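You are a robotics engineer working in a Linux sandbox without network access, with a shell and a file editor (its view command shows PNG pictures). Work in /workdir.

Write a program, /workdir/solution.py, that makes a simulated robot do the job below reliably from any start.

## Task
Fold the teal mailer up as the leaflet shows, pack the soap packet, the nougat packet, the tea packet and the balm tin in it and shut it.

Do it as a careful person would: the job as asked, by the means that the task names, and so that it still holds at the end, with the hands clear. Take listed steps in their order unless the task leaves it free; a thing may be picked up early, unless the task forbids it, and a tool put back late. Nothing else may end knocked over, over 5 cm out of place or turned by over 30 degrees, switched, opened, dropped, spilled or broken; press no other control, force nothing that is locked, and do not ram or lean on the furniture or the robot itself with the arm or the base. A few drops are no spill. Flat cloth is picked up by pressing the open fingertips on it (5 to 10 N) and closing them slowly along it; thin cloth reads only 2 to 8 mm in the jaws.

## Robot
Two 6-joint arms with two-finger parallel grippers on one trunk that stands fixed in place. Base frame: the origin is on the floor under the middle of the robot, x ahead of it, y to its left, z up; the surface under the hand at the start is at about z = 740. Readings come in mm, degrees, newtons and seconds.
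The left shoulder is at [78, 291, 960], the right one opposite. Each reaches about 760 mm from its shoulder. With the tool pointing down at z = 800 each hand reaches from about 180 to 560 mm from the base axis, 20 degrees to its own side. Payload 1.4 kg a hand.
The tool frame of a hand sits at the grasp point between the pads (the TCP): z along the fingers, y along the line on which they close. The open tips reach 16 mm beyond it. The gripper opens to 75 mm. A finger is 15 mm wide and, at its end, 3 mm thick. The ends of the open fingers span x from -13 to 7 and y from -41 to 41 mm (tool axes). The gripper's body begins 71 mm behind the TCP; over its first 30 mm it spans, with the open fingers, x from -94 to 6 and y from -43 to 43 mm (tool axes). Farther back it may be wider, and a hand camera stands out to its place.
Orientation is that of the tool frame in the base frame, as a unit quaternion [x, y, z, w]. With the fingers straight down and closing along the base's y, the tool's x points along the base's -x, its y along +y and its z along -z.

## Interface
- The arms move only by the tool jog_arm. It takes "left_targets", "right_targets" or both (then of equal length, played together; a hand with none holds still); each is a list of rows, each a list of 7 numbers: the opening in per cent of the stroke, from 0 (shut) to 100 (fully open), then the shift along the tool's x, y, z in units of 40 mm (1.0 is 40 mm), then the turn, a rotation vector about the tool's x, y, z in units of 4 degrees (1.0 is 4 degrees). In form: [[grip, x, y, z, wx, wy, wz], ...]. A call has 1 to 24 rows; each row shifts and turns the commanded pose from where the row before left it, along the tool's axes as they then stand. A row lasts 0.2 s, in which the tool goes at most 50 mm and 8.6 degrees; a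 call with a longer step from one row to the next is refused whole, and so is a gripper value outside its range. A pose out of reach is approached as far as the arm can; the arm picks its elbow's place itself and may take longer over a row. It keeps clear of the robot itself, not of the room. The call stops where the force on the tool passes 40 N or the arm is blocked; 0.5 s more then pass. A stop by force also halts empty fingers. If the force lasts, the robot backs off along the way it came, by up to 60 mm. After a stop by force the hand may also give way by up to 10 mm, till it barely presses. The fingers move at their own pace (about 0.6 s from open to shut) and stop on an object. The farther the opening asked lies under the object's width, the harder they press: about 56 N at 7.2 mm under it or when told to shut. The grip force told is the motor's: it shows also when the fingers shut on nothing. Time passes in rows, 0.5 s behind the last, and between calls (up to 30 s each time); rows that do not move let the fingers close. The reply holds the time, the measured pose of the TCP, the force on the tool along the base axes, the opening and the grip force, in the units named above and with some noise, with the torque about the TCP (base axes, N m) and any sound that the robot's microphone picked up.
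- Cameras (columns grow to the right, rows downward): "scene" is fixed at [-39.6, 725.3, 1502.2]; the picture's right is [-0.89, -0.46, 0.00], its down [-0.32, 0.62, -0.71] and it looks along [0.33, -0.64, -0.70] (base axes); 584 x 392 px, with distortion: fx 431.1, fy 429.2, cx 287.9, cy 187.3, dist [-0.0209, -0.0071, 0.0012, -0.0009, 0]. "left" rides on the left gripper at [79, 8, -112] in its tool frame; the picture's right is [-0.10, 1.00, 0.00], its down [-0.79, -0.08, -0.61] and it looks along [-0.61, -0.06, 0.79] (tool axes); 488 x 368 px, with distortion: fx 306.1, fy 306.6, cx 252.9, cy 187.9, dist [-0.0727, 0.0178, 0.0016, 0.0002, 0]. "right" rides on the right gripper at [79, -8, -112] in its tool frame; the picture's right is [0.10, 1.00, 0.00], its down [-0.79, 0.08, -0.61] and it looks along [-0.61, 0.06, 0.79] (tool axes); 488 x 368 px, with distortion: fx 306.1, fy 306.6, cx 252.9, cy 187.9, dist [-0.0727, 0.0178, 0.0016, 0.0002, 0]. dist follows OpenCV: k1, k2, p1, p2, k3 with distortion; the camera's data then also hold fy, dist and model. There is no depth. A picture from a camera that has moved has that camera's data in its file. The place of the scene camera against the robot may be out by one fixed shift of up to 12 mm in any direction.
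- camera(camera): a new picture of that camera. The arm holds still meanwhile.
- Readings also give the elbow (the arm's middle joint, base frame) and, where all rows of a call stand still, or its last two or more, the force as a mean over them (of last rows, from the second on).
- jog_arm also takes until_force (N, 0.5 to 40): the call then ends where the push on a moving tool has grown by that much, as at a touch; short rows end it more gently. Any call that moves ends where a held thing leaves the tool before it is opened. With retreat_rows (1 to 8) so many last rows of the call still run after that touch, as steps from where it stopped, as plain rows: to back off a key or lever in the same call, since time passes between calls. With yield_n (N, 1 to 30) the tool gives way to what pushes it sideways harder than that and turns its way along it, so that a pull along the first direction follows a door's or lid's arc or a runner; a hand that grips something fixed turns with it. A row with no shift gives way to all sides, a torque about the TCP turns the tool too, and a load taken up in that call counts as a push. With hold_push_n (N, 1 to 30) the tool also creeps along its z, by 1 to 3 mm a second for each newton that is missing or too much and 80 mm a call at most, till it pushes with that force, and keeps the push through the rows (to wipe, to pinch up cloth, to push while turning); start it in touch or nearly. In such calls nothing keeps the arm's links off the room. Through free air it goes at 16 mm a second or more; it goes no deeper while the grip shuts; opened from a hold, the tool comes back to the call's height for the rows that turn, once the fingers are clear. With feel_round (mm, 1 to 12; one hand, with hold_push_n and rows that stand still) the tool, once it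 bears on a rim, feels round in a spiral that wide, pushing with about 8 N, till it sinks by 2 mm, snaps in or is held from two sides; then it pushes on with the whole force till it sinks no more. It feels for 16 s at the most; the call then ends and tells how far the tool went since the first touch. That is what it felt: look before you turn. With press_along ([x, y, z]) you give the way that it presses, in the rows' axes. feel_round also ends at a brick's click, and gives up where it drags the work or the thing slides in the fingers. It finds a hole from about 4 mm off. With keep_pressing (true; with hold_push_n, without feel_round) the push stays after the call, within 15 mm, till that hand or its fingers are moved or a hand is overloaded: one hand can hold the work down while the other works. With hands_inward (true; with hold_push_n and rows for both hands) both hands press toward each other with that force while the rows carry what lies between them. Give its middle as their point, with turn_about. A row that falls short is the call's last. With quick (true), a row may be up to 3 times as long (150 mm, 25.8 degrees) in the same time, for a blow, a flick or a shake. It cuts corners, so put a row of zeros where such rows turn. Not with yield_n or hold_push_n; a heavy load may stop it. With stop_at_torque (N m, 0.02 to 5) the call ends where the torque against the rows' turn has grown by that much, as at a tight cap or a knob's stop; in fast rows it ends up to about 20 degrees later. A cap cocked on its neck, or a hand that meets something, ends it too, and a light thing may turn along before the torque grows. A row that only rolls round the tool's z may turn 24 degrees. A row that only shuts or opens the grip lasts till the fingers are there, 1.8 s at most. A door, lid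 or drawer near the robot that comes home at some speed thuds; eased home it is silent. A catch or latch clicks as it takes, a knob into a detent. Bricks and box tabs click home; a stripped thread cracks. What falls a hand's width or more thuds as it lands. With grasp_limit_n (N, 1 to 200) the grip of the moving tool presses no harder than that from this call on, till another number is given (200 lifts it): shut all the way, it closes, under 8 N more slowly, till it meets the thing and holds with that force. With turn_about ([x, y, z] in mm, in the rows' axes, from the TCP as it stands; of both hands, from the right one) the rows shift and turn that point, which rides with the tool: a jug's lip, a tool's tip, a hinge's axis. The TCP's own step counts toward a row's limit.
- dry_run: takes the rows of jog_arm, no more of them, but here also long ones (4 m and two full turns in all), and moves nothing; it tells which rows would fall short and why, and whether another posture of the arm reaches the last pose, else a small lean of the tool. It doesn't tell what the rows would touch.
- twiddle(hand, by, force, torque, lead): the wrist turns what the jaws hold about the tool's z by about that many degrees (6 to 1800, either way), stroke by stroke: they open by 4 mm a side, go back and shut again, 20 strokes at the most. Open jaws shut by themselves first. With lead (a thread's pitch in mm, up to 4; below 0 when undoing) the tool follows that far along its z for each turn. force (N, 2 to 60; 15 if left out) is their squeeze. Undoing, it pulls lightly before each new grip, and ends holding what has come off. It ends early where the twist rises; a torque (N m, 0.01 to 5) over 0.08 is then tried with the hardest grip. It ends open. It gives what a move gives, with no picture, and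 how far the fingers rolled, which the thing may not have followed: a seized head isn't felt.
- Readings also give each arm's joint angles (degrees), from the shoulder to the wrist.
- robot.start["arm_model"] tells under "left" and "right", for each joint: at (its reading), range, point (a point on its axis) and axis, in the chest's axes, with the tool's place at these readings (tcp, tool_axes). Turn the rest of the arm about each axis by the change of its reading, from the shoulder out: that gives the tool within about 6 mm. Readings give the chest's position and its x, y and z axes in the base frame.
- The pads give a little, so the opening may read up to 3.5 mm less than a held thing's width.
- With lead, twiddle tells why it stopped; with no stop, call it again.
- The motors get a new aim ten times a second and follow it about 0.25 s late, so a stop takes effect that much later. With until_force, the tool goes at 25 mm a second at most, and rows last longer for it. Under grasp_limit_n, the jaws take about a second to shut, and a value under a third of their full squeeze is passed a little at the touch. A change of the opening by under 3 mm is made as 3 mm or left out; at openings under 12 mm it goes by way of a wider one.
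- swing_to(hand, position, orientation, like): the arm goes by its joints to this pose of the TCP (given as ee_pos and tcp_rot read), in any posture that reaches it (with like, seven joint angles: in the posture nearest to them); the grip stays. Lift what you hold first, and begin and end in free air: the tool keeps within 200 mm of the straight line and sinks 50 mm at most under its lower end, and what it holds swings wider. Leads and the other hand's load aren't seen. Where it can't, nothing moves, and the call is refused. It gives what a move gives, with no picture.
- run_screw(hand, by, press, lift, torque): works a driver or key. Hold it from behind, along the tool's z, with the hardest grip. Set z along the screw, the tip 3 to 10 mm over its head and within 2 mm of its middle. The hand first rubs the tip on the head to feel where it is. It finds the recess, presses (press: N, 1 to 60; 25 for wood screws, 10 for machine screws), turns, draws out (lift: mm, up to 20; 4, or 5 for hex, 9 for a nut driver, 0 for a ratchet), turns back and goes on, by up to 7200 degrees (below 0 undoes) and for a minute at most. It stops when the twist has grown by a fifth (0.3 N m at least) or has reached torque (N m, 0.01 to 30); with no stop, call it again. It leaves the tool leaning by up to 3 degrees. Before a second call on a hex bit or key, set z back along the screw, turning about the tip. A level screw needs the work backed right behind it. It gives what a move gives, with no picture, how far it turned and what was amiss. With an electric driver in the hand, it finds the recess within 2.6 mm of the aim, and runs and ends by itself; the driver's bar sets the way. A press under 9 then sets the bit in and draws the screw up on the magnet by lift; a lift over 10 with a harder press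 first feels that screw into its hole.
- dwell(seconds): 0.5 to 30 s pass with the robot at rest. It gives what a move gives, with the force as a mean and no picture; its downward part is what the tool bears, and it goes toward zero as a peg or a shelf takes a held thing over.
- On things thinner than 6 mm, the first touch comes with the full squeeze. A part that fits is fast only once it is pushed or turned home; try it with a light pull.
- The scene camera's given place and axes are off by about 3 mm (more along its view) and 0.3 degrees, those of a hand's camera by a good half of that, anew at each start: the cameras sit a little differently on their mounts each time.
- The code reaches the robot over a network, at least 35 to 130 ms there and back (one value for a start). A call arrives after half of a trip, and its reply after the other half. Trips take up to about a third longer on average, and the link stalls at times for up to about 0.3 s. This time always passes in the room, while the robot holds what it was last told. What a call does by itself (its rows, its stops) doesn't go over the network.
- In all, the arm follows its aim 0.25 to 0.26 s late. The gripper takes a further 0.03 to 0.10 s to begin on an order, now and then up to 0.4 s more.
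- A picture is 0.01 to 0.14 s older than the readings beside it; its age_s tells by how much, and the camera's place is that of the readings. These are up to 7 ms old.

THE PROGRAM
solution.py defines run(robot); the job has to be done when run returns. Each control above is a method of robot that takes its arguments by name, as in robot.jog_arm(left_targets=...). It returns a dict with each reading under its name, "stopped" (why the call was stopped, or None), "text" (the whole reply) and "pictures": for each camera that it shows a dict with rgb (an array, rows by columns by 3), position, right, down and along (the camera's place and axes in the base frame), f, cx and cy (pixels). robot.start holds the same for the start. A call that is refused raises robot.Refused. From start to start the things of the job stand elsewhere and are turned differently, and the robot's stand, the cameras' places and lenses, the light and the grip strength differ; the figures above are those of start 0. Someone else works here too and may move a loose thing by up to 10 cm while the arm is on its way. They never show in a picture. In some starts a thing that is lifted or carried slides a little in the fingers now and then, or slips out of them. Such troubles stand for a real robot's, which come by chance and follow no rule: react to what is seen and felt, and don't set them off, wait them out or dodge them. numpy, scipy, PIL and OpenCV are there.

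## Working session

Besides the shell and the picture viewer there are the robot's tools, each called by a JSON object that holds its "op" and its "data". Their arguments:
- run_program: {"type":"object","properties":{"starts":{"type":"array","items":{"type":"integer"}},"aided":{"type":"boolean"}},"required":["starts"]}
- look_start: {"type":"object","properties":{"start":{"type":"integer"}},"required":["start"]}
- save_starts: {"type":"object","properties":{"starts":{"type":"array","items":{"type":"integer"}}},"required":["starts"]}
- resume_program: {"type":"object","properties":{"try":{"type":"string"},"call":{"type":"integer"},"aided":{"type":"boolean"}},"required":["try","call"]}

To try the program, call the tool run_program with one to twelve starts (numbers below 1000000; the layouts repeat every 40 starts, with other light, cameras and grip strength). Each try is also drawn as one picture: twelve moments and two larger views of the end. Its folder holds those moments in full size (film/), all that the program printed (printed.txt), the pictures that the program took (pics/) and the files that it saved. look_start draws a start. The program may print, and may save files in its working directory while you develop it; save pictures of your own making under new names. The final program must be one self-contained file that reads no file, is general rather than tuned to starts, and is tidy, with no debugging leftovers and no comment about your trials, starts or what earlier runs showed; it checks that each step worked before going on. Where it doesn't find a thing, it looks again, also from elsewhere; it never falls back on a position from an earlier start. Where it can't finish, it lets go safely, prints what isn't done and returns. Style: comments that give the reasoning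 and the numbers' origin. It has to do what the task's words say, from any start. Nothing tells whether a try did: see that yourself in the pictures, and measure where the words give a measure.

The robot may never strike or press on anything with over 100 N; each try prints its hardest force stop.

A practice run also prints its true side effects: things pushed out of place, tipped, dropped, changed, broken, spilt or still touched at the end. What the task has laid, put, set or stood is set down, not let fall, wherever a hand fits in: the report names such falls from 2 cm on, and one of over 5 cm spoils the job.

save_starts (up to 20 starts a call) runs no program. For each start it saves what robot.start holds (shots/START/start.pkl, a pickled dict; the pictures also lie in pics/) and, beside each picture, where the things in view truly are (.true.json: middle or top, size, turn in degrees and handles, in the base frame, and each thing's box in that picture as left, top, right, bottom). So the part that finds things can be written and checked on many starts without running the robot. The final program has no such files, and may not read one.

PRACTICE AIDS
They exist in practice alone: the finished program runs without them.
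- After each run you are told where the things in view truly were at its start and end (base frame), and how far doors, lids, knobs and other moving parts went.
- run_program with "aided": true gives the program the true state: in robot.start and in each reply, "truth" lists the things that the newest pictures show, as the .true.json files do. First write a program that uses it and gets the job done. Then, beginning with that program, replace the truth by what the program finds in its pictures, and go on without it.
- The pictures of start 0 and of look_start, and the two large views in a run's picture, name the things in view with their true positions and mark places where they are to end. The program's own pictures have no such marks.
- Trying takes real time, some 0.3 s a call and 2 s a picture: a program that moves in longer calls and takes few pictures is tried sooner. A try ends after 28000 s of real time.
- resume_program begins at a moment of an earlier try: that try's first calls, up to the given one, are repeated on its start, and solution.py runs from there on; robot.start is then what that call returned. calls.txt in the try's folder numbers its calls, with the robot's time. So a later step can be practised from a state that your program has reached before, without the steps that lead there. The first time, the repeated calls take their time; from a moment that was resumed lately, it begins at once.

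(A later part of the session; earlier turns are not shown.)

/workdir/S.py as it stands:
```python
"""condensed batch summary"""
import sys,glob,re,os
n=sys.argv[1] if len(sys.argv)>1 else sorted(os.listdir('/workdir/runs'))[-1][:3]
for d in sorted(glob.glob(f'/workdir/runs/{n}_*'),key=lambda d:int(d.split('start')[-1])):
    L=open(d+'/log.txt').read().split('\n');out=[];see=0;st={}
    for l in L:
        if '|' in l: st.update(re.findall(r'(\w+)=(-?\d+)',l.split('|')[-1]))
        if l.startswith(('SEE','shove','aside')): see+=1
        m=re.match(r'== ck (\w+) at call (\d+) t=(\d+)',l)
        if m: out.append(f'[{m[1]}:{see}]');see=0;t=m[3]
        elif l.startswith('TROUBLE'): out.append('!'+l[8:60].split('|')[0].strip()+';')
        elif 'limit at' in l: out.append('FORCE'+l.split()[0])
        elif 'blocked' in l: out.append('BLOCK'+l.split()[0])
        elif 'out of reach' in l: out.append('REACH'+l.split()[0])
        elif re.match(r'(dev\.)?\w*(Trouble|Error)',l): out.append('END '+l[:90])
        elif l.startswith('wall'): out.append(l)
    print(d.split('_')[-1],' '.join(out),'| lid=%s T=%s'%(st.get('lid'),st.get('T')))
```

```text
truly, at the start (base frame, mm): teal mailer middle [308.0, 36.0, 741.0], turned -134.0 degrees; soap packet middle [346.0, 397.0, 751.0], turned -120.0 degrees; teal mailer inside top [311.0, 33.0, 743.0], turned -134.0 degrees; nougat packet middle [340.0, 476.0, 750.0], turned -24.0 degrees; tea packet middle [282.0, -228.0, 751.0], turned -160.0 degrees; balm tin middle [329.0, -405.0, 751.0], turned 84.0 degrees; teal mailer left front ear middle [330.0, 180.0, 741.0], turned to -0.0 degrees (shut 90.0, open 0.0); teal mailer right back ear middle [286.0, -109.0, 741.0], turned to 0.0 degrees (shut 90.0, open 0.0); teal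 mailer left outer wall middle [396.0, 128.0, 741.0], turned to -0.0 degrees (shut 90.0, open 0.0); teal mailer right lid wing middle [357.0, -160.0, 741.0], turned to 0.0 degrees (shut 90.0, open 0.0); teal mailer left wall top middle [419.0, 151.0, 741.0], turned to 0.0 degrees (shut 90.0, open 0.0); teal mailer back wall middle [370.0, -24.0, 741.0], turned to -0.0 degrees (shut 90.0, open 0.0); teal mailer left inner wall middle [441.0, 174.0, 741.0], turned to 0.0 degrees (shut 90.0, open 0.0); teal mailer lid middle [431.0, -82.0, 741.0], turned to -0.0 degrees (shut 90.0, open 0.0); teal mailer right outer wall middle [220.0, -57.0, 741.0], turned to -0.0 degrees (shut 90.0, open 0.0); teal mailer right wall top middle [198.0, -80.0, 741.0], turned to 0.0 degrees (shut 90.0, open 0.0)
truly, at the end (base frame, mm): teal mailer right wall top middle [460.0, -106.0, 799.0], turned to 93.7 degrees (shut 90.0, open 0.0); teal mailer left wall top middle [465.0, 85.0, 800.0], turned to 88.2 degrees (shut 90.0, open 0.0); teal mailer right lid wing middle [459.0, -93.0, 780.0], turned to 103.1 degrees (shut 90.0, open 0.0); teal mailer right outer wall middle [460.0, -109.0, 771.0], turned to 89.5 degrees (shut 90.0, open 0.0); teal mailer right inner wall middle [460.0, -102.0, 771.0], turned to 85.5 degrees (shut 90.0, open 0.0); teal mailer left lid wing middle [464.0, 72.0, 780.0], turned to 102.2 degrees (shut 90.0, open 0.0); teal mailer left outer wall middle [465.0, 88.0, 771.0], turned to 89.5 degrees (shut 90.0, open 0.0); teal mailer left inner wall middle [465.0, 81.0, 771.0], turned to 91.1 degrees (shut 90.0, open 0.0); teal mailer tuck flap middle [408.0, -9.0, 775.0], turned to 91.7 degrees (shut 90.0, open 0.0); teal mailer front wall middle [406.0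, -9.0, 770.0], turned to 89.1 degrees (shut 90.0, open 0.0); teal mailer lid middle [463.0, -11.0, 800.0], turned to 87.9 degrees (shut 90.0, open 0.0); teal mailer back wall middle [518.0, -12.0, 771.0], turned to 91.3 degrees (shut 90.0, open 0.0); leaflet middle [692.0, 33.0, 873.0], turned -80.0 degrees
truly, parts that move: teal mailer left front ear turns from 90 (shut) to 0 (open) degrees: -0 at the start, -11.7 to 136.1 on the way, 89.5 at the end; teal mailer right back ear turns from 90 (shut) to 0 (open) degrees: 0 at the start, -1.1 to 129.4 on the way, 89.5 at the end; teal mailer left outer wall turns from 90 (shut) to 0 (open) degrees: -0 at the start, -0 to 90.4 on the way, 89.5 at the end; teal mailer right lid wing turns from 90 (shut) to 0 (open) degrees: 0 at the start, 0 to 172 on the way, 103.1 at the end; teal mailer left wall top turns from 90 (shut) to 0 (open) degrees: 0 at the start, 0 to 98.2 on the way, 88.2 at the end; teal mailer back wall turns from 90 (shut) to 0 (open) degrees: -0 at the start, -0 to 137.2 on the way, 91.3 at the end; teal mailer left inner wall turns from 90 (shut) to 0 (open) degrees: 0 at the start, 0 to 105.9 on the way, 91.1 at the end; teal mailer lid turns from 90 (shut) to 0 (open) degrees: -0 at the start, -6.1 to 88.2 on the way, 87.9 at the end

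start 121: the program ran to its end; ended at 2167 s after 1286 calls; force stops 0; side effects: none; picture: runs/119_start121/film.png
truly, at the start (base frame, mm): teal mailer middle [455.0, -31.0, 741.0], turned -176.0 degrees; soap packet middle [672.0, 163.0, 751.0], turned 48.0 degrees; teal mailer inside top [455.0, -35.0, 743.0], turned -176.0 degrees; nougat packet middle [485.0, 163.0, 750.0], turned 162.0 degrees; tea packet middle [357.0, -493.0, 751.0], turned -107.0 degrees; balm tin middle [510.0, -445.0, 751.0], turned -77.0 degrees; teal mailer right lid wing middle [358.0, -207.0, 741.0], turned to 0.0 degrees (shut 90.0, open 0.0); teal mailer right back ear middle [341.0, -122.0, 741.0], turned to 0.0 degrees (shut 90.0, open 0.0); teal mailer tuck flap middle [471.0, -280.0, 741.0], turned to -0.0 degrees (shut 90.0, open 0.0); teal mailer lid middle [466.0, -200.0, 741.0], turned to -0.0 degrees (shut 90.0, open 0.0); teal mailer back wall middle [460.0, -116.0, 741.0], turned to -0.0 degrees (shut 90.0, open 0.0); teal mailer right outer wall middle [328.0, -38.0, 741.0], turned to -0.0 degrees (shut 90.0, open 0.0); teal mailer right wall top middle [296.0, -40.0, 741.0], turned to -0.0 degrees (shut 90.0, open 0.0); teal mailer right inner wall middle [264.0, -42.0, 741.0], turned to -0.0 degrees (shut 90.0, open 0.0); teal mailer left lid wing middle [574.0, -194.0, 741.0], turned to 0.0 degrees (shut 90.0, open 0.0); teal mailer left back ear middle [580.0, -107.0, 741.0], turned to 0.0 degrees (shut 90.0, open 0.0)
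truly, at the end (base frame, mm): teal mailer left wall top middle [437.0, 103.0, 799.0], turned to 92.1 degrees (shut 90.0, open 0.0); teal mailer right wall top middle [443.0, -88.0, 799.0], turned to 93.6 degrees (shut 90.0, open 0.0); teal mailer left outer wall middle [437.0, 106.0, 771.0], turned to 89.5 degrees (shut 90.0, open 0.0); teal mailer left lid wing middle [438.0, 90.0, 776.0], turned to 102.2 degrees (shut 90.0, open 0.0); teal mailer left inner wall middle [438.0, 99.0, 771.0], turned to 87.2 degrees (shut 90.0, open 0.0); teal mailer right outer wall middle [443.0, -91.0, 771.0], turned to 89.5 degrees (shut 90.0, open 0.0); teal mailer right lid wing middle [444.0, -75.0, 776.0], turned to 102.2 degrees (shut 90.0, open 0.0); teal mailer right inner wall middle [443.0, -84.0, 771.0], turned to 85.7 degrees (shut 90.0, open 0.0); teal mailer front wall middle [384.0, 6.0, 770.0], turned to 89.3 degrees (shut 90.0, open 0.0); teal mailer tuck flap middle [387.0, 6.0, 769.0], turned to 88.1 degrees (shut 90.0, open 0.0); teal mailer lid middle [441.0, 8.0, 797.0], turned to 91.4 degrees (shut 90.0, open 0.0); teal mailer back wall middle [496.0, 9.0, 771.0], turned to 91.0 degrees (shut 90.0, open 0.0)
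truly, parts that move: teal mailer right lid wing turns from 90 (shut) to 0 (open) degrees: 0 at the start, -0.7 to 172 on the way, 102.2 at the end; teal mailer right back ear turns from 90 (shut) to 0 (open) degrees: 0 at the start, -17.1 to 129.9 on the way, 89.5 at the end; teal mailer tuck flap turns from 90 (shut) to 0 (open) degrees: -0 at the start, -0 to 116 on the way, 88.1 at the end; teal mailer lid turns from 90 (shut) to 0 (open) degrees: -0 at the start, -5.1 to 91.4 on the way, 91.4 at the end; teal mailer back wall turns from 90 (shut) to 0 (open) degrees: -0 at the start, -0 to 142.4 on the way, 91 at the end; teal mailer right outer wall turns from 90 (shut) to 0 (open) degrees: -0 at the start, -0 to 90.5 on the way, 89.5 at the end; teal mailer right wall top turns from 90 (shut) to 0 (open) degrees: -0 at the start, -0 to 95 on the way, 93.6 at the end; teal mailer right inner wall turns from 90 (shut) to 0 (open) degrees: -0 at the start, -0 to 119.8 on the way, 85.7 at the end

start 122: the program ran to its end; ended at 1630 s after 996 calls; force stops 0; side effects: none; picture: runs/119_start122/film.png
truly, at the start (base frame, mm): teal mailer middle [465.0, -70.0, 741.0], turned -57.0 degrees; soap packet middle [334.0, 243.0, 751.0], turned -74.0 degrees; teal mailer inside top [468.0, -68.0, 743.0], turned -57.0 degrees; nougat packet middle [462.0, 351.0, 750.0], turned 20.0 degrees; tea packet middle [510.0, -453.0, 751.0], turned -39.0 degrees; balm tin middle [419.0, -382.0, 751.0], turned -88.0 degrees; teal mailer left inner wall middle [360.0, 90.0, 741.0], turned to 0.0 degrees (shut 90.0, open 0.0); teal mailer left wall top middle [377.0, 64.0, 741.0], turned to 0.0 degrees (shut 90.0, open 0.0); teal mailer left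 outer wall middle [395.0, 37.0, 741.0], turned to -0.0 degrees (shut 90.0, open 0.0); teal mailer right front ear middle [460.0, -216.0, 741.0], turned to -0.0 degrees (shut 90.0, open 0.0); teal mailer left front ear middle [329.0, -16.0, 741.0], turned to -0.0 degrees (shut 90.0, open 0.0); teal mailer left back ear middle [470.0, 76.0, 741.0], turned to 0.0 degrees (shut 90.0, open 0.0); teal mailer front wall middle [394.0, -117.0, 741.0], turned to 0.0 degrees (shut 90.0, open 0.0); teal mailer right outer wall middle [535.0, -177.0, 741.0], turned to -0.0 degrees (shut 90.0, open 0.0); teal mailer right wall top middle [553.0, -204.0, 741.0], turned to 0.0 degrees (shut 90.0, open 0.0); teal mailer right inner wall middle [570.0, -230.0, 741.0], turned to 0.0 degrees (shut 90.0, open 0.0)
truly, at the end (base frame, mm): teal mailer right wall top middle [445.0, -107.0, 799.0], turned to 93.5 degrees (shut 90.0, open 0.0); teal mailer left wall top middle [465.0, 82.0, 800.0], turned to 86.9 degrees (shut 90.0, open 0.0); teal mailer right lid wing middle [446.0, -94.0, 779.0], turned to 102.5 degrees (shut 90.0, open 0.0); teal mailer right outer wall middle [445.0, -110.0, 771.0], turned to 89.5 degrees (shut 90.0, open 0.0); teal mailer right inner wall middle [446.0, -103.0, 771.0], turned to 85.8 degrees (shut 90.0, open 0.0); teal mailer left lid wing middle [463.0, 70.0, 779.0], turned to 102.1 degrees (shut 90.0, open 0.0); teal mailer left outer wall middle [466.0, 86.0, 771.0], turned to 89.5 degrees (shut 90.0, open 0.0); teal mailer left inner wall middle [465.0, 78.0, 771.0], turned to 92.4 degrees (shut 90.0, open 0.0); teal mailer tuck flap middle [402.0, -7.0, 775.0], turned to 91.3 degrees (shut 90.0, open 0.0); teal mailer front wall middle [399.0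, -7.0, 770.0], turned to 89.1 degrees (shut 90.0, open 0.0); teal mailer lid middle [456.0, -13.0, 800.0], turned to 88.3 degrees (shut 90.0, open 0.0); teal mailer back wall middle [511.0, -18.0, 771.0], turned to 91.3 degrees (shut 90.0, open 0.0)
truly, parts that move: teal mailer left inner wall turns from 90 (shut) to 0 (open) degrees: 0 at the start, 0 to 110.7 on the way, 92.4 at the end; teal mailer left wall top turns from 90 (shut) to 0 (open) degrees: 0 at the start, 0 to 99.2 on the way, 86.9 at the end; teal mailer left outer wall turns from 90 (shut) to 0 (open) degrees: -0 at the start, -0.6 to 90.4 on the way, 89.5 at the end; teal mailer right front ear turns from 90 (shut) to 0 (open) degrees: -0 at the start, -12.1 to 136.1 on the way, 89.5 at the end; teal mailer left front ear turns from 90 (shut) to 0 (open) degrees: -0 at the start, -12.1 to 138.9 on the way, 89.5 at the end; teal mailer left back ear turns from 90 (shut) to 0 (open) degrees: 0 at the start, -1 to 160.8 on the way, 89.5 at the end; teal mailer front wall turns from 90 (shut) to 0 (open) degrees: 0 at the start, -0.1 to 140.6 on the way, 89.1 at the end; teal mailer right outer wall turns from 90 (shut) to 0 (open) degrees: -0 at the start, -0.1 to 90.4 on the way, 89.5 at the end
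```

```bash
cd /workdir && python S.py 119; sed -n '/== ck 11/,$p' runs/119_start133/log.txt | cut -c1-260
```

```text
start120 [1:0] [2:3] [3:2] [4:0] [5:5] [6:1] [7:3] [8:2] [9:2] [10:3] [11:4] [12:2] [13:2] wall 2517 | lid=88 T=91
start121 [1:0] [2:2] [3:2] [4:0] [5:3] [6:1] [7:4] [8:2] [9:2] [10:7] REACH#1041 [11:4] [12:3] [13:2] wall 3089 | lid=91 T=88
start122 [1:0] [2:3] [3:3] [4:0] [5:3] [6:1] [7:3] [8:2] [9:2] [10:3] [11:4] [12:2] [13:2] wall 2394 | lid=89 T=91
start128 [1:0] [2:4] [3:1] [4:0] [5:3] [6:1] [7:3] [8:2] [9:2] [10:3] [11:4] [12:3] [13:2] wall 2420 | lid=90 T=90
start132 [1:0] !an arm was stopped on its way; [2:3] [3:2] [4:0] [5:3] [6:1] [7:3] [8:2] [9:2] [10:4] [11:4] [12:2] [13:2] wall 2636 | lid=90 T=90
start133 [1:0] !the jaws missed the nougat packet; [2:5] [3:1] [4:0] [5:4] [6:1] [7:3] [8:2] [9:2] [10:3] [11:4] [12:2] !the right arm can't reach where it has to go; [13:3] wall 2377 | lid=24 T=56
start134 [1:0] [2:4] [3:3] [4:0] [5:4] [6:1] [7:3] [8:2] [9:2] [10:6] [11:4] [12:2] [13:2] wall 2906 | lid=91 T=88
start135 [1:0] [2:3] [3:4] [4:0] [5:4] [6:1] [7:3] [8:2] [9:2] [10:3] [11:4] [12:3] [13:2] wall 2413 | lid=90 T=90
start136 [1:0] [2:4] [3:3] [4:0] [5:3] [6:1] [7:3] [8:2] [9:2] [10:3] !the jaws missed the tea packet; [11:5] [12:2] [13:2] wall 2526 | lid=90 T=90
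start137 [1:0] [2:3] [3:2] [4:0] [5:4] [6:1] [7:3] [8:2] [9:2] [10:3] [11:4] [12:2] [13:3] wall 2477 | lid=90 T=89
start138 [1:0] !the jaws missed the nougat packet; [2:5] FORCE#201 [3:4] [4:0] [5:3] [6:1] [7:3] [8:2] [9:2] [10:3] [11:4] [12:3] [13:2] wall 2452 | lid=90 T=90
start139 [1:0] !the jaws missed the nougat packet; !a thing slipped from the jaws; [2:6] [3:4] [4:0] [5:4] [6:1] [7:4] [8:2] [9:2] [10:3] [11:4] [12:3] [13:2] wall 2648 | lid=90 T=90
== ck 11 at call 859 t=1388
dragged [-41.6 -57.3  41.8] | #866 F=90 x=451 y=-4
front 2.3 [-43.2 -58.3  39.4] | #867 
gripped 2.0 | #871 
bent [ 76.8  30.3 128.5] [ 77.3  31.2 120.2] | #874 rw=109
off | #877 rw=58
    [76 27 85] [ 79.8  54.3 106. ] 58.0 | #879 rw=104
    [38 28 61] [ 40.6  43.2 108.6] 32.8 | #880 rw=142
    [38 55 55] [ 40.5  52.5 110.6] 8.4 | #881 T=11 rw=172
flat 8.4 43.0 | #882 
    [125  31  63] [123.7  44.6 113.7] 31.9 | #883 rw=102
off | #884 B=90
SEE [446.  -5.] -92.7 err -5 -1 -0.4 rw~107 0.54 | #897 
dragged [ 42.6 -57.4  40.2] | #903 
front 2.6 [ 44.4 -59.7  37.3] | #904 
gripped 2.0 | #908 
bent [-78.   30.1 122.4] [-77.3  31.2 120.2] | #911 lw=110
off | #914 B=89 lw=58
    [76 27 85] [-81.7  56.7 105.1] 58.0 | #916 lw=106
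    [38 28 61] [-40.4  42.6 105.6] 32.5 | #917 lid=-1 lw=143
    [38 55 55] [-39.1  51.7 108.2] 8.7 | #918 lw=172
flat 8.7 43.1 | #919 
    [125  31  63] [-124.6   45.9  110.7] 32.5 | #920 lw=102
off | #921 B=90
SEE [446.  -6.] -92.7 err -5 -3 -0.4 lw~105 0.57 | #934 
== ck 12 at call 934 t=1533
dragged [ 41.5 -57.8  40.1] | #940 
front 2.6 [ 43.9 -59.   37.3] | #941 
gripped 2.0 | #944 T=14
bent [-47.5  52.2 170.7] [-48.   54.6 170. ] | #946 lid=-7 T=95
off | #949 B=89 T=56
SEE [447.  -6.] -92.7 err -5 -3 -0.7 T~58 0.52 | #962 
rim [131.7 -32.4  -5.1] [ 0.3  1.6 10.9] | #967 lid=-1
pressed [0.9 0.2 0.9] [-13.3 -67.8  21.2] | #1006 B=91 lid=24 x=282 y=-17 yaw=-80
done | #1007 
SEE [ 737. -210.] -110.4 err 455 -193 -30.4 lid~81 T~10 0.33 | #1017 
TROUBLE the right arm can't reach where it has to go | #1017 
SEE [ 731. -218.] -103.8 err 449 -201 -23.6 lid~89 T~10 0.21 | #1031 
== ck 13 at call 1031 t=1680
wall 2377
```

```bash
cd /workdir && cat src/h_lid.py
```

```text
class Closer(Builder):
    """The steps on the lid, once the tray stands."""

    @staticmethod
    def lid_pose(lid, tuck=0.0, panel="tuck"):
        return panel_poses({"back": 89.0, "lid": lid, "tuck": tuck})[panel]

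    def take_front(self, hand, goal):
        """Grip the front wall, where neither the packed things nor the lid are in the way,
        draw it upright, and slide the mailer to `goal`."""
        rig, rot = self.rig, hand_down(180, 40, 180)
        self.stand_by(hand, rot, 36)
        grasp = self.own(hand, (42, -58 - 45 * cosd(self.angles["front"]), 39), rot)
        rig.move(hand, shifted(grasp, self.way(hand, (30, 0, 55))), pace=30)
        rig.move(hand, grasp, pace=10)
        rig.grip(hand, 0)
        if not 1 < rig.gap(hand) < 8:
            raise Trouble("the jaws missed the front wall")
        self.box = goal
        grasp = self.own(hand, (42, -57, 40), rot)
        rig.move(hand, grasp, pace=5, spin=2)
        rig.settle(hand, grasp, most=15)
        self.rests["front"] = RAISED["front"]
        note('dragged', self.tip(hand))

    def hold_front(self, hand):
        self.take_front(hand, self.box)
        self.rig.play({hand: [self.rig.aim[hand]] * 4}, pushes={hand: [-force * UP for force in (4, 8, 12)]})
        note('front', self.rig.gap(hand), self.tip(hand))

    def let_go(self, hand):
        rig = self.rig
        rig.play({hand: [rig.aim[hand]] * 2})
        rig.grip(hand, 36)
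        rig.move(hand, *(shifted(rig.aim[hand], self.way(hand, by)) for by in ((25, 0, 50), (170, -20, 110))), pace=25)

    def bend(self, hand, panel, point, rot, stages, lid=0.0, hold=0.5):
        """Take a flap of the lid by its faces and turn it about its crease through (lid, flap) angles.
        A push would only lean the lid over; a grip that turns puts next to no force on it."""
        rig, back = self.rig, pose((0, 0, -65))

        def place(lean, angle):
            return panel_poses({"back": 89.0, "lid": lid + lean, panel: angle})[panel]

        upright = place(-lid, 0)
        grasp = inv(upright) @ inv(self.box) @ self.own(hand, apply(upright, (*point, CARD / 2)), rot)
        first, peak, rest = ([self.box @ place(*key) @ grasp for key in np.linspace(a, b, 12)]
                             for a, b in zip(stages[:1] + stages, stages))
        rig.travel({hand: first[0] @ back}, {hand: 70})
        rig.move(hand, first[0], pace=12)
        rig.grip(hand, 0)
        note('gripped', rig.gap(hand))
        rig.move(hand, *peak, spin=4.5)
        rig.robot.dwell(seconds=hold)
        note('bent', self.tip(hand), apply(inv(self.box) @ peak[-1], (0, 0, TIP)))
        rig.move(hand, *rest)
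        rig.grip(hand, 24)
        rig.move(hand, rest[-1] @ back, pace=20)
        note('off')

    def wing(self, hand):
        """Folded nearly flat between the jaws, a wing springs back to just over a right angle."""
        rig, rot = self.rig, hand_down(180, 70, 180)

        def go(keys, pace):
            rows, gaps = [], []
            for a, b in zip(keys, keys[1:]):
                count = int(np.ceil(np.abs(np.subtract(b, a)).max() / pace))
                for x, near, far in np.linspace(a, b, count + 1)[1:]:
                    rows.append(self.own(hand, (x, (near + far) / 2, 112), rot))
                    gaps.append(far - near)
            rig.play({hand: rows + rows[-1:] * 2}, {hand: gaps})
            note('   ', np.round(keys[-1]), self.tip(hand), rig.gap(hand))

        self.stand_by(hand, hand_down(180, 48, 180), 70)
        self.bend(hand, hand + " wing", (87.2 + 29, 114.6 + 60), hand_down(180, 48, 180), [(0, 0), (0, 110), (0, 58)])
        rig.move(hand, self.own(hand, (165, 45, 135), hand_down(180, 60, 180)), self.own(hand, (140, 56, 112), rot),
                 pace=25, opening=58)
        go([(140, 27, 85), (76, 27, 85)], 6)
        go([(76, 27, 85), (70, 28, 63), (38, 28, 61)], 5)
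        go([(38, 28, 61), (38, 45, 58), (38, 55, 55)], 3)
        rig.robot.dwell(seconds=6)
        note('flat',rig.gap(hand),rig.reading[hand+'_grasp_force'])
        go([(38, 53, 56), (38, 42, 58), (42, 39, 59), (68, 39, 59), (85, 31, 63), (125, 31, 63)], 6)
        rig.move(hand, self.own(hand, (170, 20, 150), hand_down(180, 55, 180)), pace=25)
        note('off')

    def tuck(self, hand):
        self.bend(hand, "tuck", (48, 224.3 + 22), hand_down(180, 70, 180), [(0, 12), (-9, 94), (0, 56)], hold=20)

    def astride(self, hand, lid, tuck, gap=None, pitch=None):
        """The pose with one fingertip on the lid and one on the tuck, and the opening for it.
        The farther out the tuck is pushed, the less the lid gives way; but that finger
        has to stay above the front wall."""
        upper = apply(self.lid_pose(lid, panel="lid"), (-15, 224.3 - 22, -2))
        reach = min(41.0, 109.7 * cosd(lid) - 7)
        span = upper - apply(self.lid_pose(lid, tuck), (-15, 224.3 + reach, -1))
        gap = np.linalg.norm(span) if gap is None else gap
        pitch = np.degrees(np.arctan2(span[2], span[1])) if pitch is None else pitch
        return self.own(hand, upper, rx(pitch) @ hand_down(180, 38, 180), -gap / 2), gap

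    def hold_rim(self, hand):
        """Press on a side wall's top from outside, where the lid and its wing can pass the finger."""
        rig, rot = self.rig, rolled_hand(42)
        spot = self.own(hand, (91, -8, 63), rot)
        self.stand_by(hand, rot, 0)
        rig.move(hand, self.own(hand, (115, -10, 95), rot), shifted(spot, UP * 10), pace=25)
        rig.settle(hand, shifted(spot, UP * 10), most=8)
        self.press(hand, shifted(rig.aim[hand], UP * -10), 28)
        note('rim', self.tip(hand), rig.force(hand))

    def shut(self, hand):
        rig = self.rig
        self.hold_rim(other(hand))

        def go(*keys):
            rig.track(hand, [self.astride(hand, *key) for key in keys])

        behind = shifted(self.astride(hand, 0, 0, 0, 15)[0], self.way(hand, (0, 28, 0)))
        self.stand_by(hand, rx(15) @ hand_down(180, 38, 180), 0)
        rig.move(hand, shifted(behind, self.way(hand, (150, -30, 0))), shifted(behind, self.way(hand, (120, 0, 0))), behind, pace=25)
        go((0, 0, 0, 15), (15, 0, 0, 10), (30, 0, 0, 0), (40, 0, 0, -10), (48, 0, 0, -10),
           (48, 60), (48, 72), (48, 84), (48, 95), (49, 105), (50, 115), (56, 115), (62, 114), (68, 112), (73, 110),
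           (78, 106))
        self.lift_off(other(hand))
        rows = [self.astride(hand, lid, 0, 45, 6)[0] for lid in np.r_[78:92:2, 91, 91]]
        rig.play({hand: rows}, {hand: 45}, {hand: [(*self.way(hand, (0, -1, -force)), 22 * rig.arms[hand].side)
                                                   for force in (3, 4, 5, 6, 8, 10)]})
        note('pressed', rig.force(hand), self.tip(hand, 22 * rig.arms[hand].side))
        self.rise(hand)
        note('done')
```

```bash
cd /workdir && grep -h "^rim" runs/11[0-9]_*/log.txt runs/10[0-9]_*/log.txt | cut -c1-80 | head -60; echo; grep -h "^SEE" runs/11[579]_*/log.txt | sed 's/|.*//' | awk '{print $NF}' | sort -n | awk '{a[NR]=$1} END{print NR; for(i=1;i<=15;i++) printf a[i]" "; print a[int(NR/10)], a[int(NR/2)]}'
```

```text
rim [95.1 -8.3 55.4] [-1.7 -0.2 26.6] | #943 
rim [95.8 -8.6 52.5] [-1.5  0.1 27.5] | #1041 lid=-1
rim [ 98.1 -10.9  48. ] [-0.2  1.1 25.9] | #989 
rim [ 98.3 -11.1  52.2] [-0.4  0.2 25.3] | #951 
rim [96.5 -7.2 53.3] [-0.9 -1.  24.5] | #970 lid=-1
rim [95.6 -9.  50.7] [ 0.8  1.1 24.8] | #988 lid=-1 rt=95 ri=86
rim [ 95.9 -10.1  50.5] [ 1.2  0.2 23.3] | #994 
rim [ 95.6 -11.1  50.6] [-0.2  0.5 25.4] | #1188 lid=-1
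rim [ 96.3 -11.   50.4] [ 1.8  1.9 24.1] | #992 lid=1
rim [95.7 -9.5 54.7] [-0.5  0.6 26.2] | #892 
rim [97.  -8.3 52.9] [-1.9  0.  26.9] | #944 lid=-0
rim [96.4 -7.6 52.5] [-0.1  1.3 26. ] | #1030 
rim [97.4 -9.4 48.1] [ 0.5  1.4 23.9] | #996 lid=-1
rim [ 95.5 -11.1  52. ] [ 0.1  0.9 25.5] | #981 
rim [ 96.  -12.6  49.1] [ 1.5  1.7 24.6] | #963 lid=-1
rim [98.8 -9.8 50.2] [-0.3  0.7 25.3] | #945 lid=-0
rim [ 96.2 -10.7  52. ] [-0.9  0.9 26.3] | #935 lid=-1
rim [96.2 -6.  51.4] [-1.7 -0.7 27.8] | #987 lid=-1
rim [ 96.  -10.9  49.5] [ 1.1  1.5 24.2] | #979 lid=-1 rt=95 ri=86
rim [96.2 -4.9 55.5] [-2.3  1.5 27. ] | #1242 lid=-1 rt=95 ri=86
rim [95.2 -8.4 53.6] [-1.   0.7 26.7] | #949 lid=-1
rim [96.6 -9.7 53.7] [-1.8  0.  27.1] | #944 lid=-1
rim [ 96.5 -10.9  48.9] [ 3.1  1.3 23.7] | #1038 
rim [131.7 -32.4  -5.1] [ 0.3  1.6 10.9] | #967 lid=-1
rim [ 97.3 -10.6  52.8] [ 1.6  0.4 24.8] | #1170 
rim [ 95.9 -12.   50.9] [-2.  -1.8 26. ] | #986 
rim [ 95.  -10.8  52. ] [-0.6  0.8 24.4] | #986 lid=1
rim [ 94.8 -11.6  48. ] [ 3.5  0.1 23.9] | #959 lid=-1
rim [94.6 -9.6 54.3] [-1.8 -1.4 25.9] | #999 
rim [ 98.8 -11.8  49.3] [ 0.   1.5 24.2] | #1081 
rim [97.  -8.  51.6] [-1.1  1.4 25. ] | #1042 lid=0
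rim [ 96.9 -13.6  50.5] [ 2.5  0.1 24. ] | #1054 lid=-1
rim [95.9 -9.6 49.5] [ 2.3  1.2 25.6] | #946 lid=-1 rt=95 ri=86
rim [99.4 -6.5 55.4] [-1.7  0.3 24. ] | #996 
rim [ 96.8 -12.3  48.2] [ 2.4  2.1 24.6] | #1017 lid=-0
rim [96.8 -7.4 52.7] [-1.9  0.3 25.5] | #919 lid=-1
rim [96.1 -9.6 51.4] [ 0.2 -0.4 25.2] | #946 lid=-1
rim [ 99.  -14.8  47.4] [ 2.8  0.7 24.3] | #972 lid=-1

644
0.21 0.33 0.47 0.47 0.49 0.49 0.50 0.50 0.50 0.51 0.51 0.51 0.51 0.51 0.52 0.58 0.93
```

```bash
cd /workdir && cat src/e_model.py src/f_fold.py
```

```text
# ------------------------------------------------------- the jointed mailer

def mirrored(polygon):
    return [(-x, y) for x, y in polygon[::-1]]


def whole(half):
    return half + mirrored([p for p in half if p[0]])


def build_panels():
    """Each panel: its parent, a point of its crease, the direction from it to its parent,
    and its anticlockwise outline on the flat blank."""
    panels = {
        "floor": (None, (0, 0), 0, whole([(98.3, -56.4), (98.3, 56.4)])),
        "front": ("floor", (0, -56.4), 90, whole([(0, -104.5), (7, -107.5), (10.5, -114.6), (95, -114.6), (95, -56.4)])),
        "back": ("floor", (0, 56.4), -90, whole([(95, 56.4), (95, 114.6)])),
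        "lid": ("back", (0, 114.6), -90, whole([(87.2, 114.6), (87.2, 224.3)])),
        "tuck": ("lid", (0, 224.3), -90,
                 whole([(81.9, 224.3), (81.9, 256), (78.6, 266.4), (72, 272.6), (62, 275.8)]))}
    ear = [(95, 60), (146.5, 60), (146.5, 97.6), (122, 110.5), (95, 112.5)]
    right = {
        "front ear": ("front", 95, [(x, -y) for x, y in ear[::-1]]),
        "back ear": ("back", 95, ear),
        "outer": ("floor", 98.3, [(98.3, -57.9), (156.3, -57.9), (156.3, 57.9), (98.3, 57.9)]),
        "top": ("outer", 156.3, [(156.3, -57.9), (163, -54), (163, 54), (156.3, 57.9)]),
        "inner": ("top", 163, [(163, -54), (218.8, -50.9), (218.8, 50.9), (163, 54)]),
        "wing": ("lid", 87.2, [(87.2, 117), (99.5, 120.8), (112, 130), (125.5, 147.6), (135, 164.2),
                               (135, 200.4), (87.2, 216.6)])}
    for name, (parent, x, outline) in right.items():
        for side, sign in ((LEFT, -1), (RIGHT, 1)):
            panels[f"{side} {name}"] = (f"{side} {parent}" if parent in right else parent, (sign * x, 0),
                                        90 + 90 * sign, outline if sign > 0 else mirrored(outline))
    return {name: (parent, np.array([*at, CARD / 2]), inward, np.array(outline, float))
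            for name, (parent, at, inward, outline) in panels.items()}


PANELS = build_panels()


def panel_poses(angles):
    """For each panel, the motion that takes it from the flat blank to its folded place."""
    poses = {}
    for name, (parent, at, inward, _) in PANELS.items():
        rot = turn((-sind(inward), cosd(inward), 0), angles.get(name, 0.0))
        poses[name] = poses.get(parent, np.eye(4)) @ pose(at - rot @ at, rot)
    return poses


SLABS = {name: np.array([(x, y, z) for x, y in panel[3] for z in (0, CARD)]) for name, panel in PANELS.items()}
HINGES = list(PANELS)[1:]
# The walls and the lid meet other panels at a right angle; the flaps can fold farther.
FARTHEST = [91 if name.split()[-1] in ("front", "back", "outer", "lid") else 130 for name in HINGES]


def flat_pose(x, y, yaw):
    return pose((x, y, TABLE), rz(yaw))


class Sheets(Silhouette):
    """Card is teal on its faces but brown on its cut edges, so only the face toward a camera counts."""

    def covers(self, x):
        slabs = self.solids_of(x)
        return [view.cover([s[int((view.place[:3, 3] - s[0]) @ (s[1] - s[0]) > 0)::2] for s in slabs])
                for view in self.views]


def fit_mailer(views, box, expected, doubtful=(), fixed=()):
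    """The mailer's pose and its creases' angles from its silhouette, and how well that agrees with the
    pictures. Doubtful creases are searched over their whole range; an angle that makes no difference
    to the silhouette stays as expected."""
    def solids_of(x):
        place = flat_pose(*x[:3])
        return [apply(place @ motion, SLABS[name]) for name, motion in panel_poses(dict(zip(HINGES, x[3:]))).items()]

    def cost(x):
        # A degree off the expected angle has to gain 2 pixels.
        return 2.0 * np.abs(x - prior)[3:].sum() + 100 * np.abs(x[3:] - x[3:].clip(-3, FARTHEST)).sum()

    fit = Sheets(views, [np.clip((v.cool - 0.02) / 0.07, -1, 1) for v in views], solids_of)
    prior = np.r_[box[:2, 3], yaw_of(box), [expected.get(name, 0.0) for name in HINGES]]
    whole_body = np.r_[4, 4, 1.5, np.zeros(len(HINGES))]
    x, _ = fit.climb(prior, whole_body, (8, 3, 1))
    for name in list(doubtful) * 2:
        trials = np.tile(x, (14, 1))
        trials[1:, 3 + HINGES.index(name)] = np.arange(0, 130, 10)
        x = max(trials, key=lambda t: fit.score(t) - cost(t))
        x, _ = fit.climb(x, whole_body, (1,))
    x, _ = fit.climb(x, np.r_[2, 2, 0.6, [3.0 * (name not in fixed) for name in HINGES]], (2, 1, 0.4), cost)
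    return flat_pose(*x[:3]), dict(zip(HINGES, x[3:])), fit.agreement(x)
# ----------------------------------------------------------------- folding




def level(degrees):
    return np.array([cosd(degrees), sind(degrees), 0.0])


def other(hand):
    return RIGHT if hand == LEFT else LEFT


class Crease:
    """A point on a crease of the blank lying on the table, the direction from its flap to
    the panel that the flap folds onto, and the flap's length."""

    def __init__(self, x, y, inward, length):
        self.point, self.inward, self.length = np.array([x, y, 0.0]), inward, length

    def arc(self, radius, angle):
        """The point of the flap's underside at this radius when it is folded by `angle`."""
        across, out = level(self.inward), CARD / 2
        return (self.point + UP * out + radius * (UP * sind(angle) - across * cosd(angle))
                - out * (UP * cosd(angle) + across * sind(angle)))

    def normal(self, angle):
        """The direction in which the flap moves at that angle."""
        return UP * cosd(angle) + level(self.inward) * sind(angle)


class Folder:
    """Hand movements on the mailer, given in its frame."""

    def __init__(self, rig):
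        self.rig = rig
        self.box = np.eye(4)
        self.angles = dict.fromkeys(HINGES, 0.0)
        self.rests = {}         # the angles at which the long walls stay when left alone
        self.misses = 0         # tries at the present fold that didn't hold

    def at(self, point, rot, jaw=0.0):
        """The tool pose that puts the fingertips (or the one `jaw` mm along the tool's y) on a point."""
        return self.box @ pose(np.asarray(point, float) - rot @ (0, jaw, TIP), rot)

    def own(self, hand, point, rot, jaw=0.0):
        """The same for figures given for the right hand, mirrored across the box for the left."""
        if hand == RIGHT:
            return self.at(point, rot, jaw)
        return self.at(np.multiply(point, (-1, 1, 1)), rot * np.outer((-1, 1, 1), (1, -1, 1)), -jaw)

    def way(self, hand, direction):
        return self.box[:3, :3] @ np.multiply(direction, (1 if hand == RIGHT else -1, 1, 1))

    def tip(self, hand, jaw=0.0):
        return apply(inv(self.box) @ self.rig.where(hand), (0, jaw, TIP))

    def choose(self, hand, options, path_of):
        """The first of several ways to hold the hand that keeps well off the joints' limits, else the best.
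        Each gives poses and pushes, which have to be in reach even if the mailer slips 8 mm toward the robot."""
        scores = []
        for poses, pushes in map(path_of, options):
            loaded = min(self.rig.ease(hand, [shifted(p, (x, 0, 0)) for p in poses], pushes) for x in (0, -8))
            scores.append(loaded if loaded < 0 else np.clip(self.rig.ease(hand, poses), 0, loaded))
            if scores[-1] > 12:
                break
        if max(scores) < 0:
            raise Trouble(f"the {hand} arm can't reach the mailer there")
        return options[int(np.argmax(scores))]

    def park(self, *hands, out=290.0, target=(410, 0, TABLE)):
        """Out of the other hand's way, with the camera on the middle of the table."""
        self.rig.travel({h: gaze((320, out * self.rig.arms[h].side, 1010), target) for h in hands},
                        {h: STROKE for h in hands})

    def stow(self, *hands):
        """Far out to the side, which leaves the whole middle to the other hand."""
        self.rig.travel({h: pose((310, 400 * self.rig.arms[h].side, 1000), hand_down(0, 12, 0)) for h in hands})

    def rise(self, hand, by=70.0):
        aim = self.rig.aim[hand]
        self.rig.play({hand: [aim] + self.rig.steps(aim, [shifted(aim, UP * by)], 25)})

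    def press(self, hand, target, force, jaw=0.0):
        """Come down on a pose from 12 mm above, slowly as the table is hard, and lean on it."""
        rig = self.rig
        rows = rig.steps(rig.aim[hand], [shifted(target, UP * 12)], 25)
        rows += rig.steps(rows[-1], [target], 4)
        pushes = [np.zeros(3)] * len(rows) + [(0, 0, -f, jaw) for f in np.linspace(3, force, 5)]
        rig.play({hand: rows + [target] * 6}, pushes={hand: pushes})

    def prise_path(self, crease, heading, pitch, inside=11.0):
        across = level(crease.inward)
        jaw = np.sign(hand_down(heading)[:, 1] @ across) / 2

        def rolled(angle, width):
            rot = turn(np.cross(UP, across), angle) @ hand_down(heading, pitch, heading)
            return self.at(crease.point + across * inside + UP * CARD, rot, jaw * width)

        return rolled, jaw

    def prise(self, hand, creases, pitches, roll=45.0):
        """Lift a flap off the table. No fingertip gets under flat card, so one finger presses beside
        the crease while the other squeezes the flap's edge, and the hand rolls about the first."""
        rig = self.rig
        flat, force = -2.5, 26.0        # the outer finger stands on the table, a card's thickness lower

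        def path(option):
            (rolled, jaw), width = self.prise_path(*option, 15), option[0].length + 11
            lean = (*(4 * self.box[:3, :3] @ level(option[0].inward) - force * UP), 1.1 * jaw * width)
            return ([shifted(rolled(flat, STROKE), UP * 60), rolled(flat, STROKE), *(rolled(a, width) for a in (flat, 20, roll)),
                     shifted(rolled(roll * 0.8, width), UP * 25), shifted(rolled(roll / 3, width), UP * 75)],
                    [0 * UP, -force * UP, lean, lean, lean, 0 * UP])

        option = self.choose(hand, [(c, c.inward + s, p) for p in pitches for c in creases for s in (90, -90)], path)
        crease, (rolled, jaw), inside = option[0], self.prise_path(*option), 11.0
        inward, width = self.box[:3, :3] @ level(crease.inward), crease.length + 11
        rig.travel({hand: shifted(rolled(flat, STROKE), UP * 60)}, {hand: STROKE})
        # The open jaws span a flap with 17 mm to spare, and the hand skids a few as it bears down.
        for _ in range(3):
            rolled = self.prise_path(*option, inside)[0]
            self.press(hand, rolled(flat, STROKE), force, 0.55 * jaw * STROKE)
            short = 11 - (self.tip(hand, jaw * STROKE) - crease.point) @ level(crease.inward)
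            note('  short', round(short, 1))
            if abs(short) < 2:
                break
            inside += short
        # The pressing finger slides under a squeeze of more than about 15 N. Should it do so under less,
        # the set widths keep it from crossing the crease before the flap is steep enough to stop it.
        lean = 4 * inward - force * UP
        rig.play({hand: [rolled(flat, g) for g in np.r_[np.linspace(STROKE, width, 4)[1:], [width] * 3]]},
                 {hand: crease.length + 1}, {hand: [(*lean, 0.6 * jaw * width)]}, grasp_limit_n=13)
        note('prise', option[0].point[:2], option[1:], 'caught', rig.gap(hand), rig.reading[hand + '_grasp_force'])
        width = min(width, max(crease.length, rig.gap(hand)))
        angles = np.r_[np.arange(flat, roll, 3), [roll] * 3]
        rig.play({hand: [rolled(a, width - 3 * a / roll) for a in angles]},
                 {hand: crease.length + 1 - 3.1 * np.searchsorted((12, 24, 36), angles)}, {hand: [(*lean, 1.1 * jaw * width)]})
        kept = rig.reading[hand + "_grasp_force"] > 4
        note('  kept', rig.gap(hand), rig.reading[hand + "_grasp_force"])
        rig.play({hand: [rolled(roll, width)] * 3}, {hand: STROKE},
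                 {hand: [(0, 0, -f, jaw * width) for f in (force, force / 2, 0)]}, grasp_limit_n=200)
        rig.move(hand, shifted(rolled(roll * 0.8, width), UP * 25), shifted(rolled(roll / 3, width), UP * 75), pace=20)
        note('  off')
        return kept

    def back_wall(self, hand, bend=142.0):
        """Scoop up the lid by the prised tuck and bend the back wall far over, while the other hand pins
        the floor. Both work on one line along the blank, or they would turn it."""
        rig, holder = self.rig, other(hand)
        back = Crease(0, 56.4, -90, 58)

        def mark(y, z, lean, x, swing):
            return self.own(hand, (x, y, z), rz(swing) @ hand_down(180, lean, -90))

        def pinned(x, swing):
            return self.own(hand, (x, -32, CARD + 2.5), rz(swing) @ hand_down(180, 54, 90))

        scoop = [(292, 64, 55), (292, 14, 55), (290, 4, 55), (262, 4, 55)]
        lift = [(y, z, 57) for y, z in ((258, 30), (245, 80), (205, 125), (160, 150), (115, 140), (88, 95))]
        angles = np.linspace(80, bend, 7)
        sweep = [(*back.arc(50, a)[1:], np.interp(a, (80, 120, 145), (55, 38, 30))) for a in angles]
        swings = (0, 10, -10, 20, -20, 30, -30)
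        x = float(np.clip((395 - self.box[0, 3]) / self.way(hand, (1, 0, 0))[0], -45, 45))
        swing = self.choose(hand, swings, lambda s: ([mark(*key, x, s) for key in scoop + lift + sweep], None))
        pin = pinned(x, self.choose(holder, swings, lambda s: ([pinned(x, s)] * 2, [0 * UP, -20 * UP])))
        scoop, lift, sweep = ([mark(*key, x, swing) for key in keys] for keys in (scoop, lift, sweep))
        note('back', round(x), swing)
        rig.travel({holder: shifted(pin, UP * 80), hand: scoop[0]}, {holder: 0, hand: 0})
        self.press(holder, pin, 20)
        rig.move(hand, scoop[1], pace=20)
        rig.move(hand, *scoop[2:], pace=5)
        note('under', self.tip(hand))
        rig.move(hand, *lift, pace=12)
        push, _ = rig.drive(hand, [(p, self.way(hand, back.normal(a))) for p, a in zip(sweep, angles)], 3, 8)
        rig.robot.dwell(seconds=10)
        rig.back_off(hand, sweep[-3::-2] + [mark(110, 75, 55, x, swing), mark(135, 205, 55, x + 40, swing)], push)
        self.rise(holder, 15)
        rig.move(holder, shifted(rig.aim[holder], self.box[:3, :3] @ (0, -90, 70)))
        note('off')

    def prise_front(self, hand):
        return self.prise(hand, [Crease(x, -56.4, 90, 58.2) for x in (45, -45, 70, -70, 25, -25)], (8, 15, 0, 22))

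    def prise_tuck(self, hand):
        return self.prise(hand, [Crease(x, 224.3, -90, 51.5) for x in (0, 25, -25, 48, -48)], (0, 8, 15, 22, -15))
```

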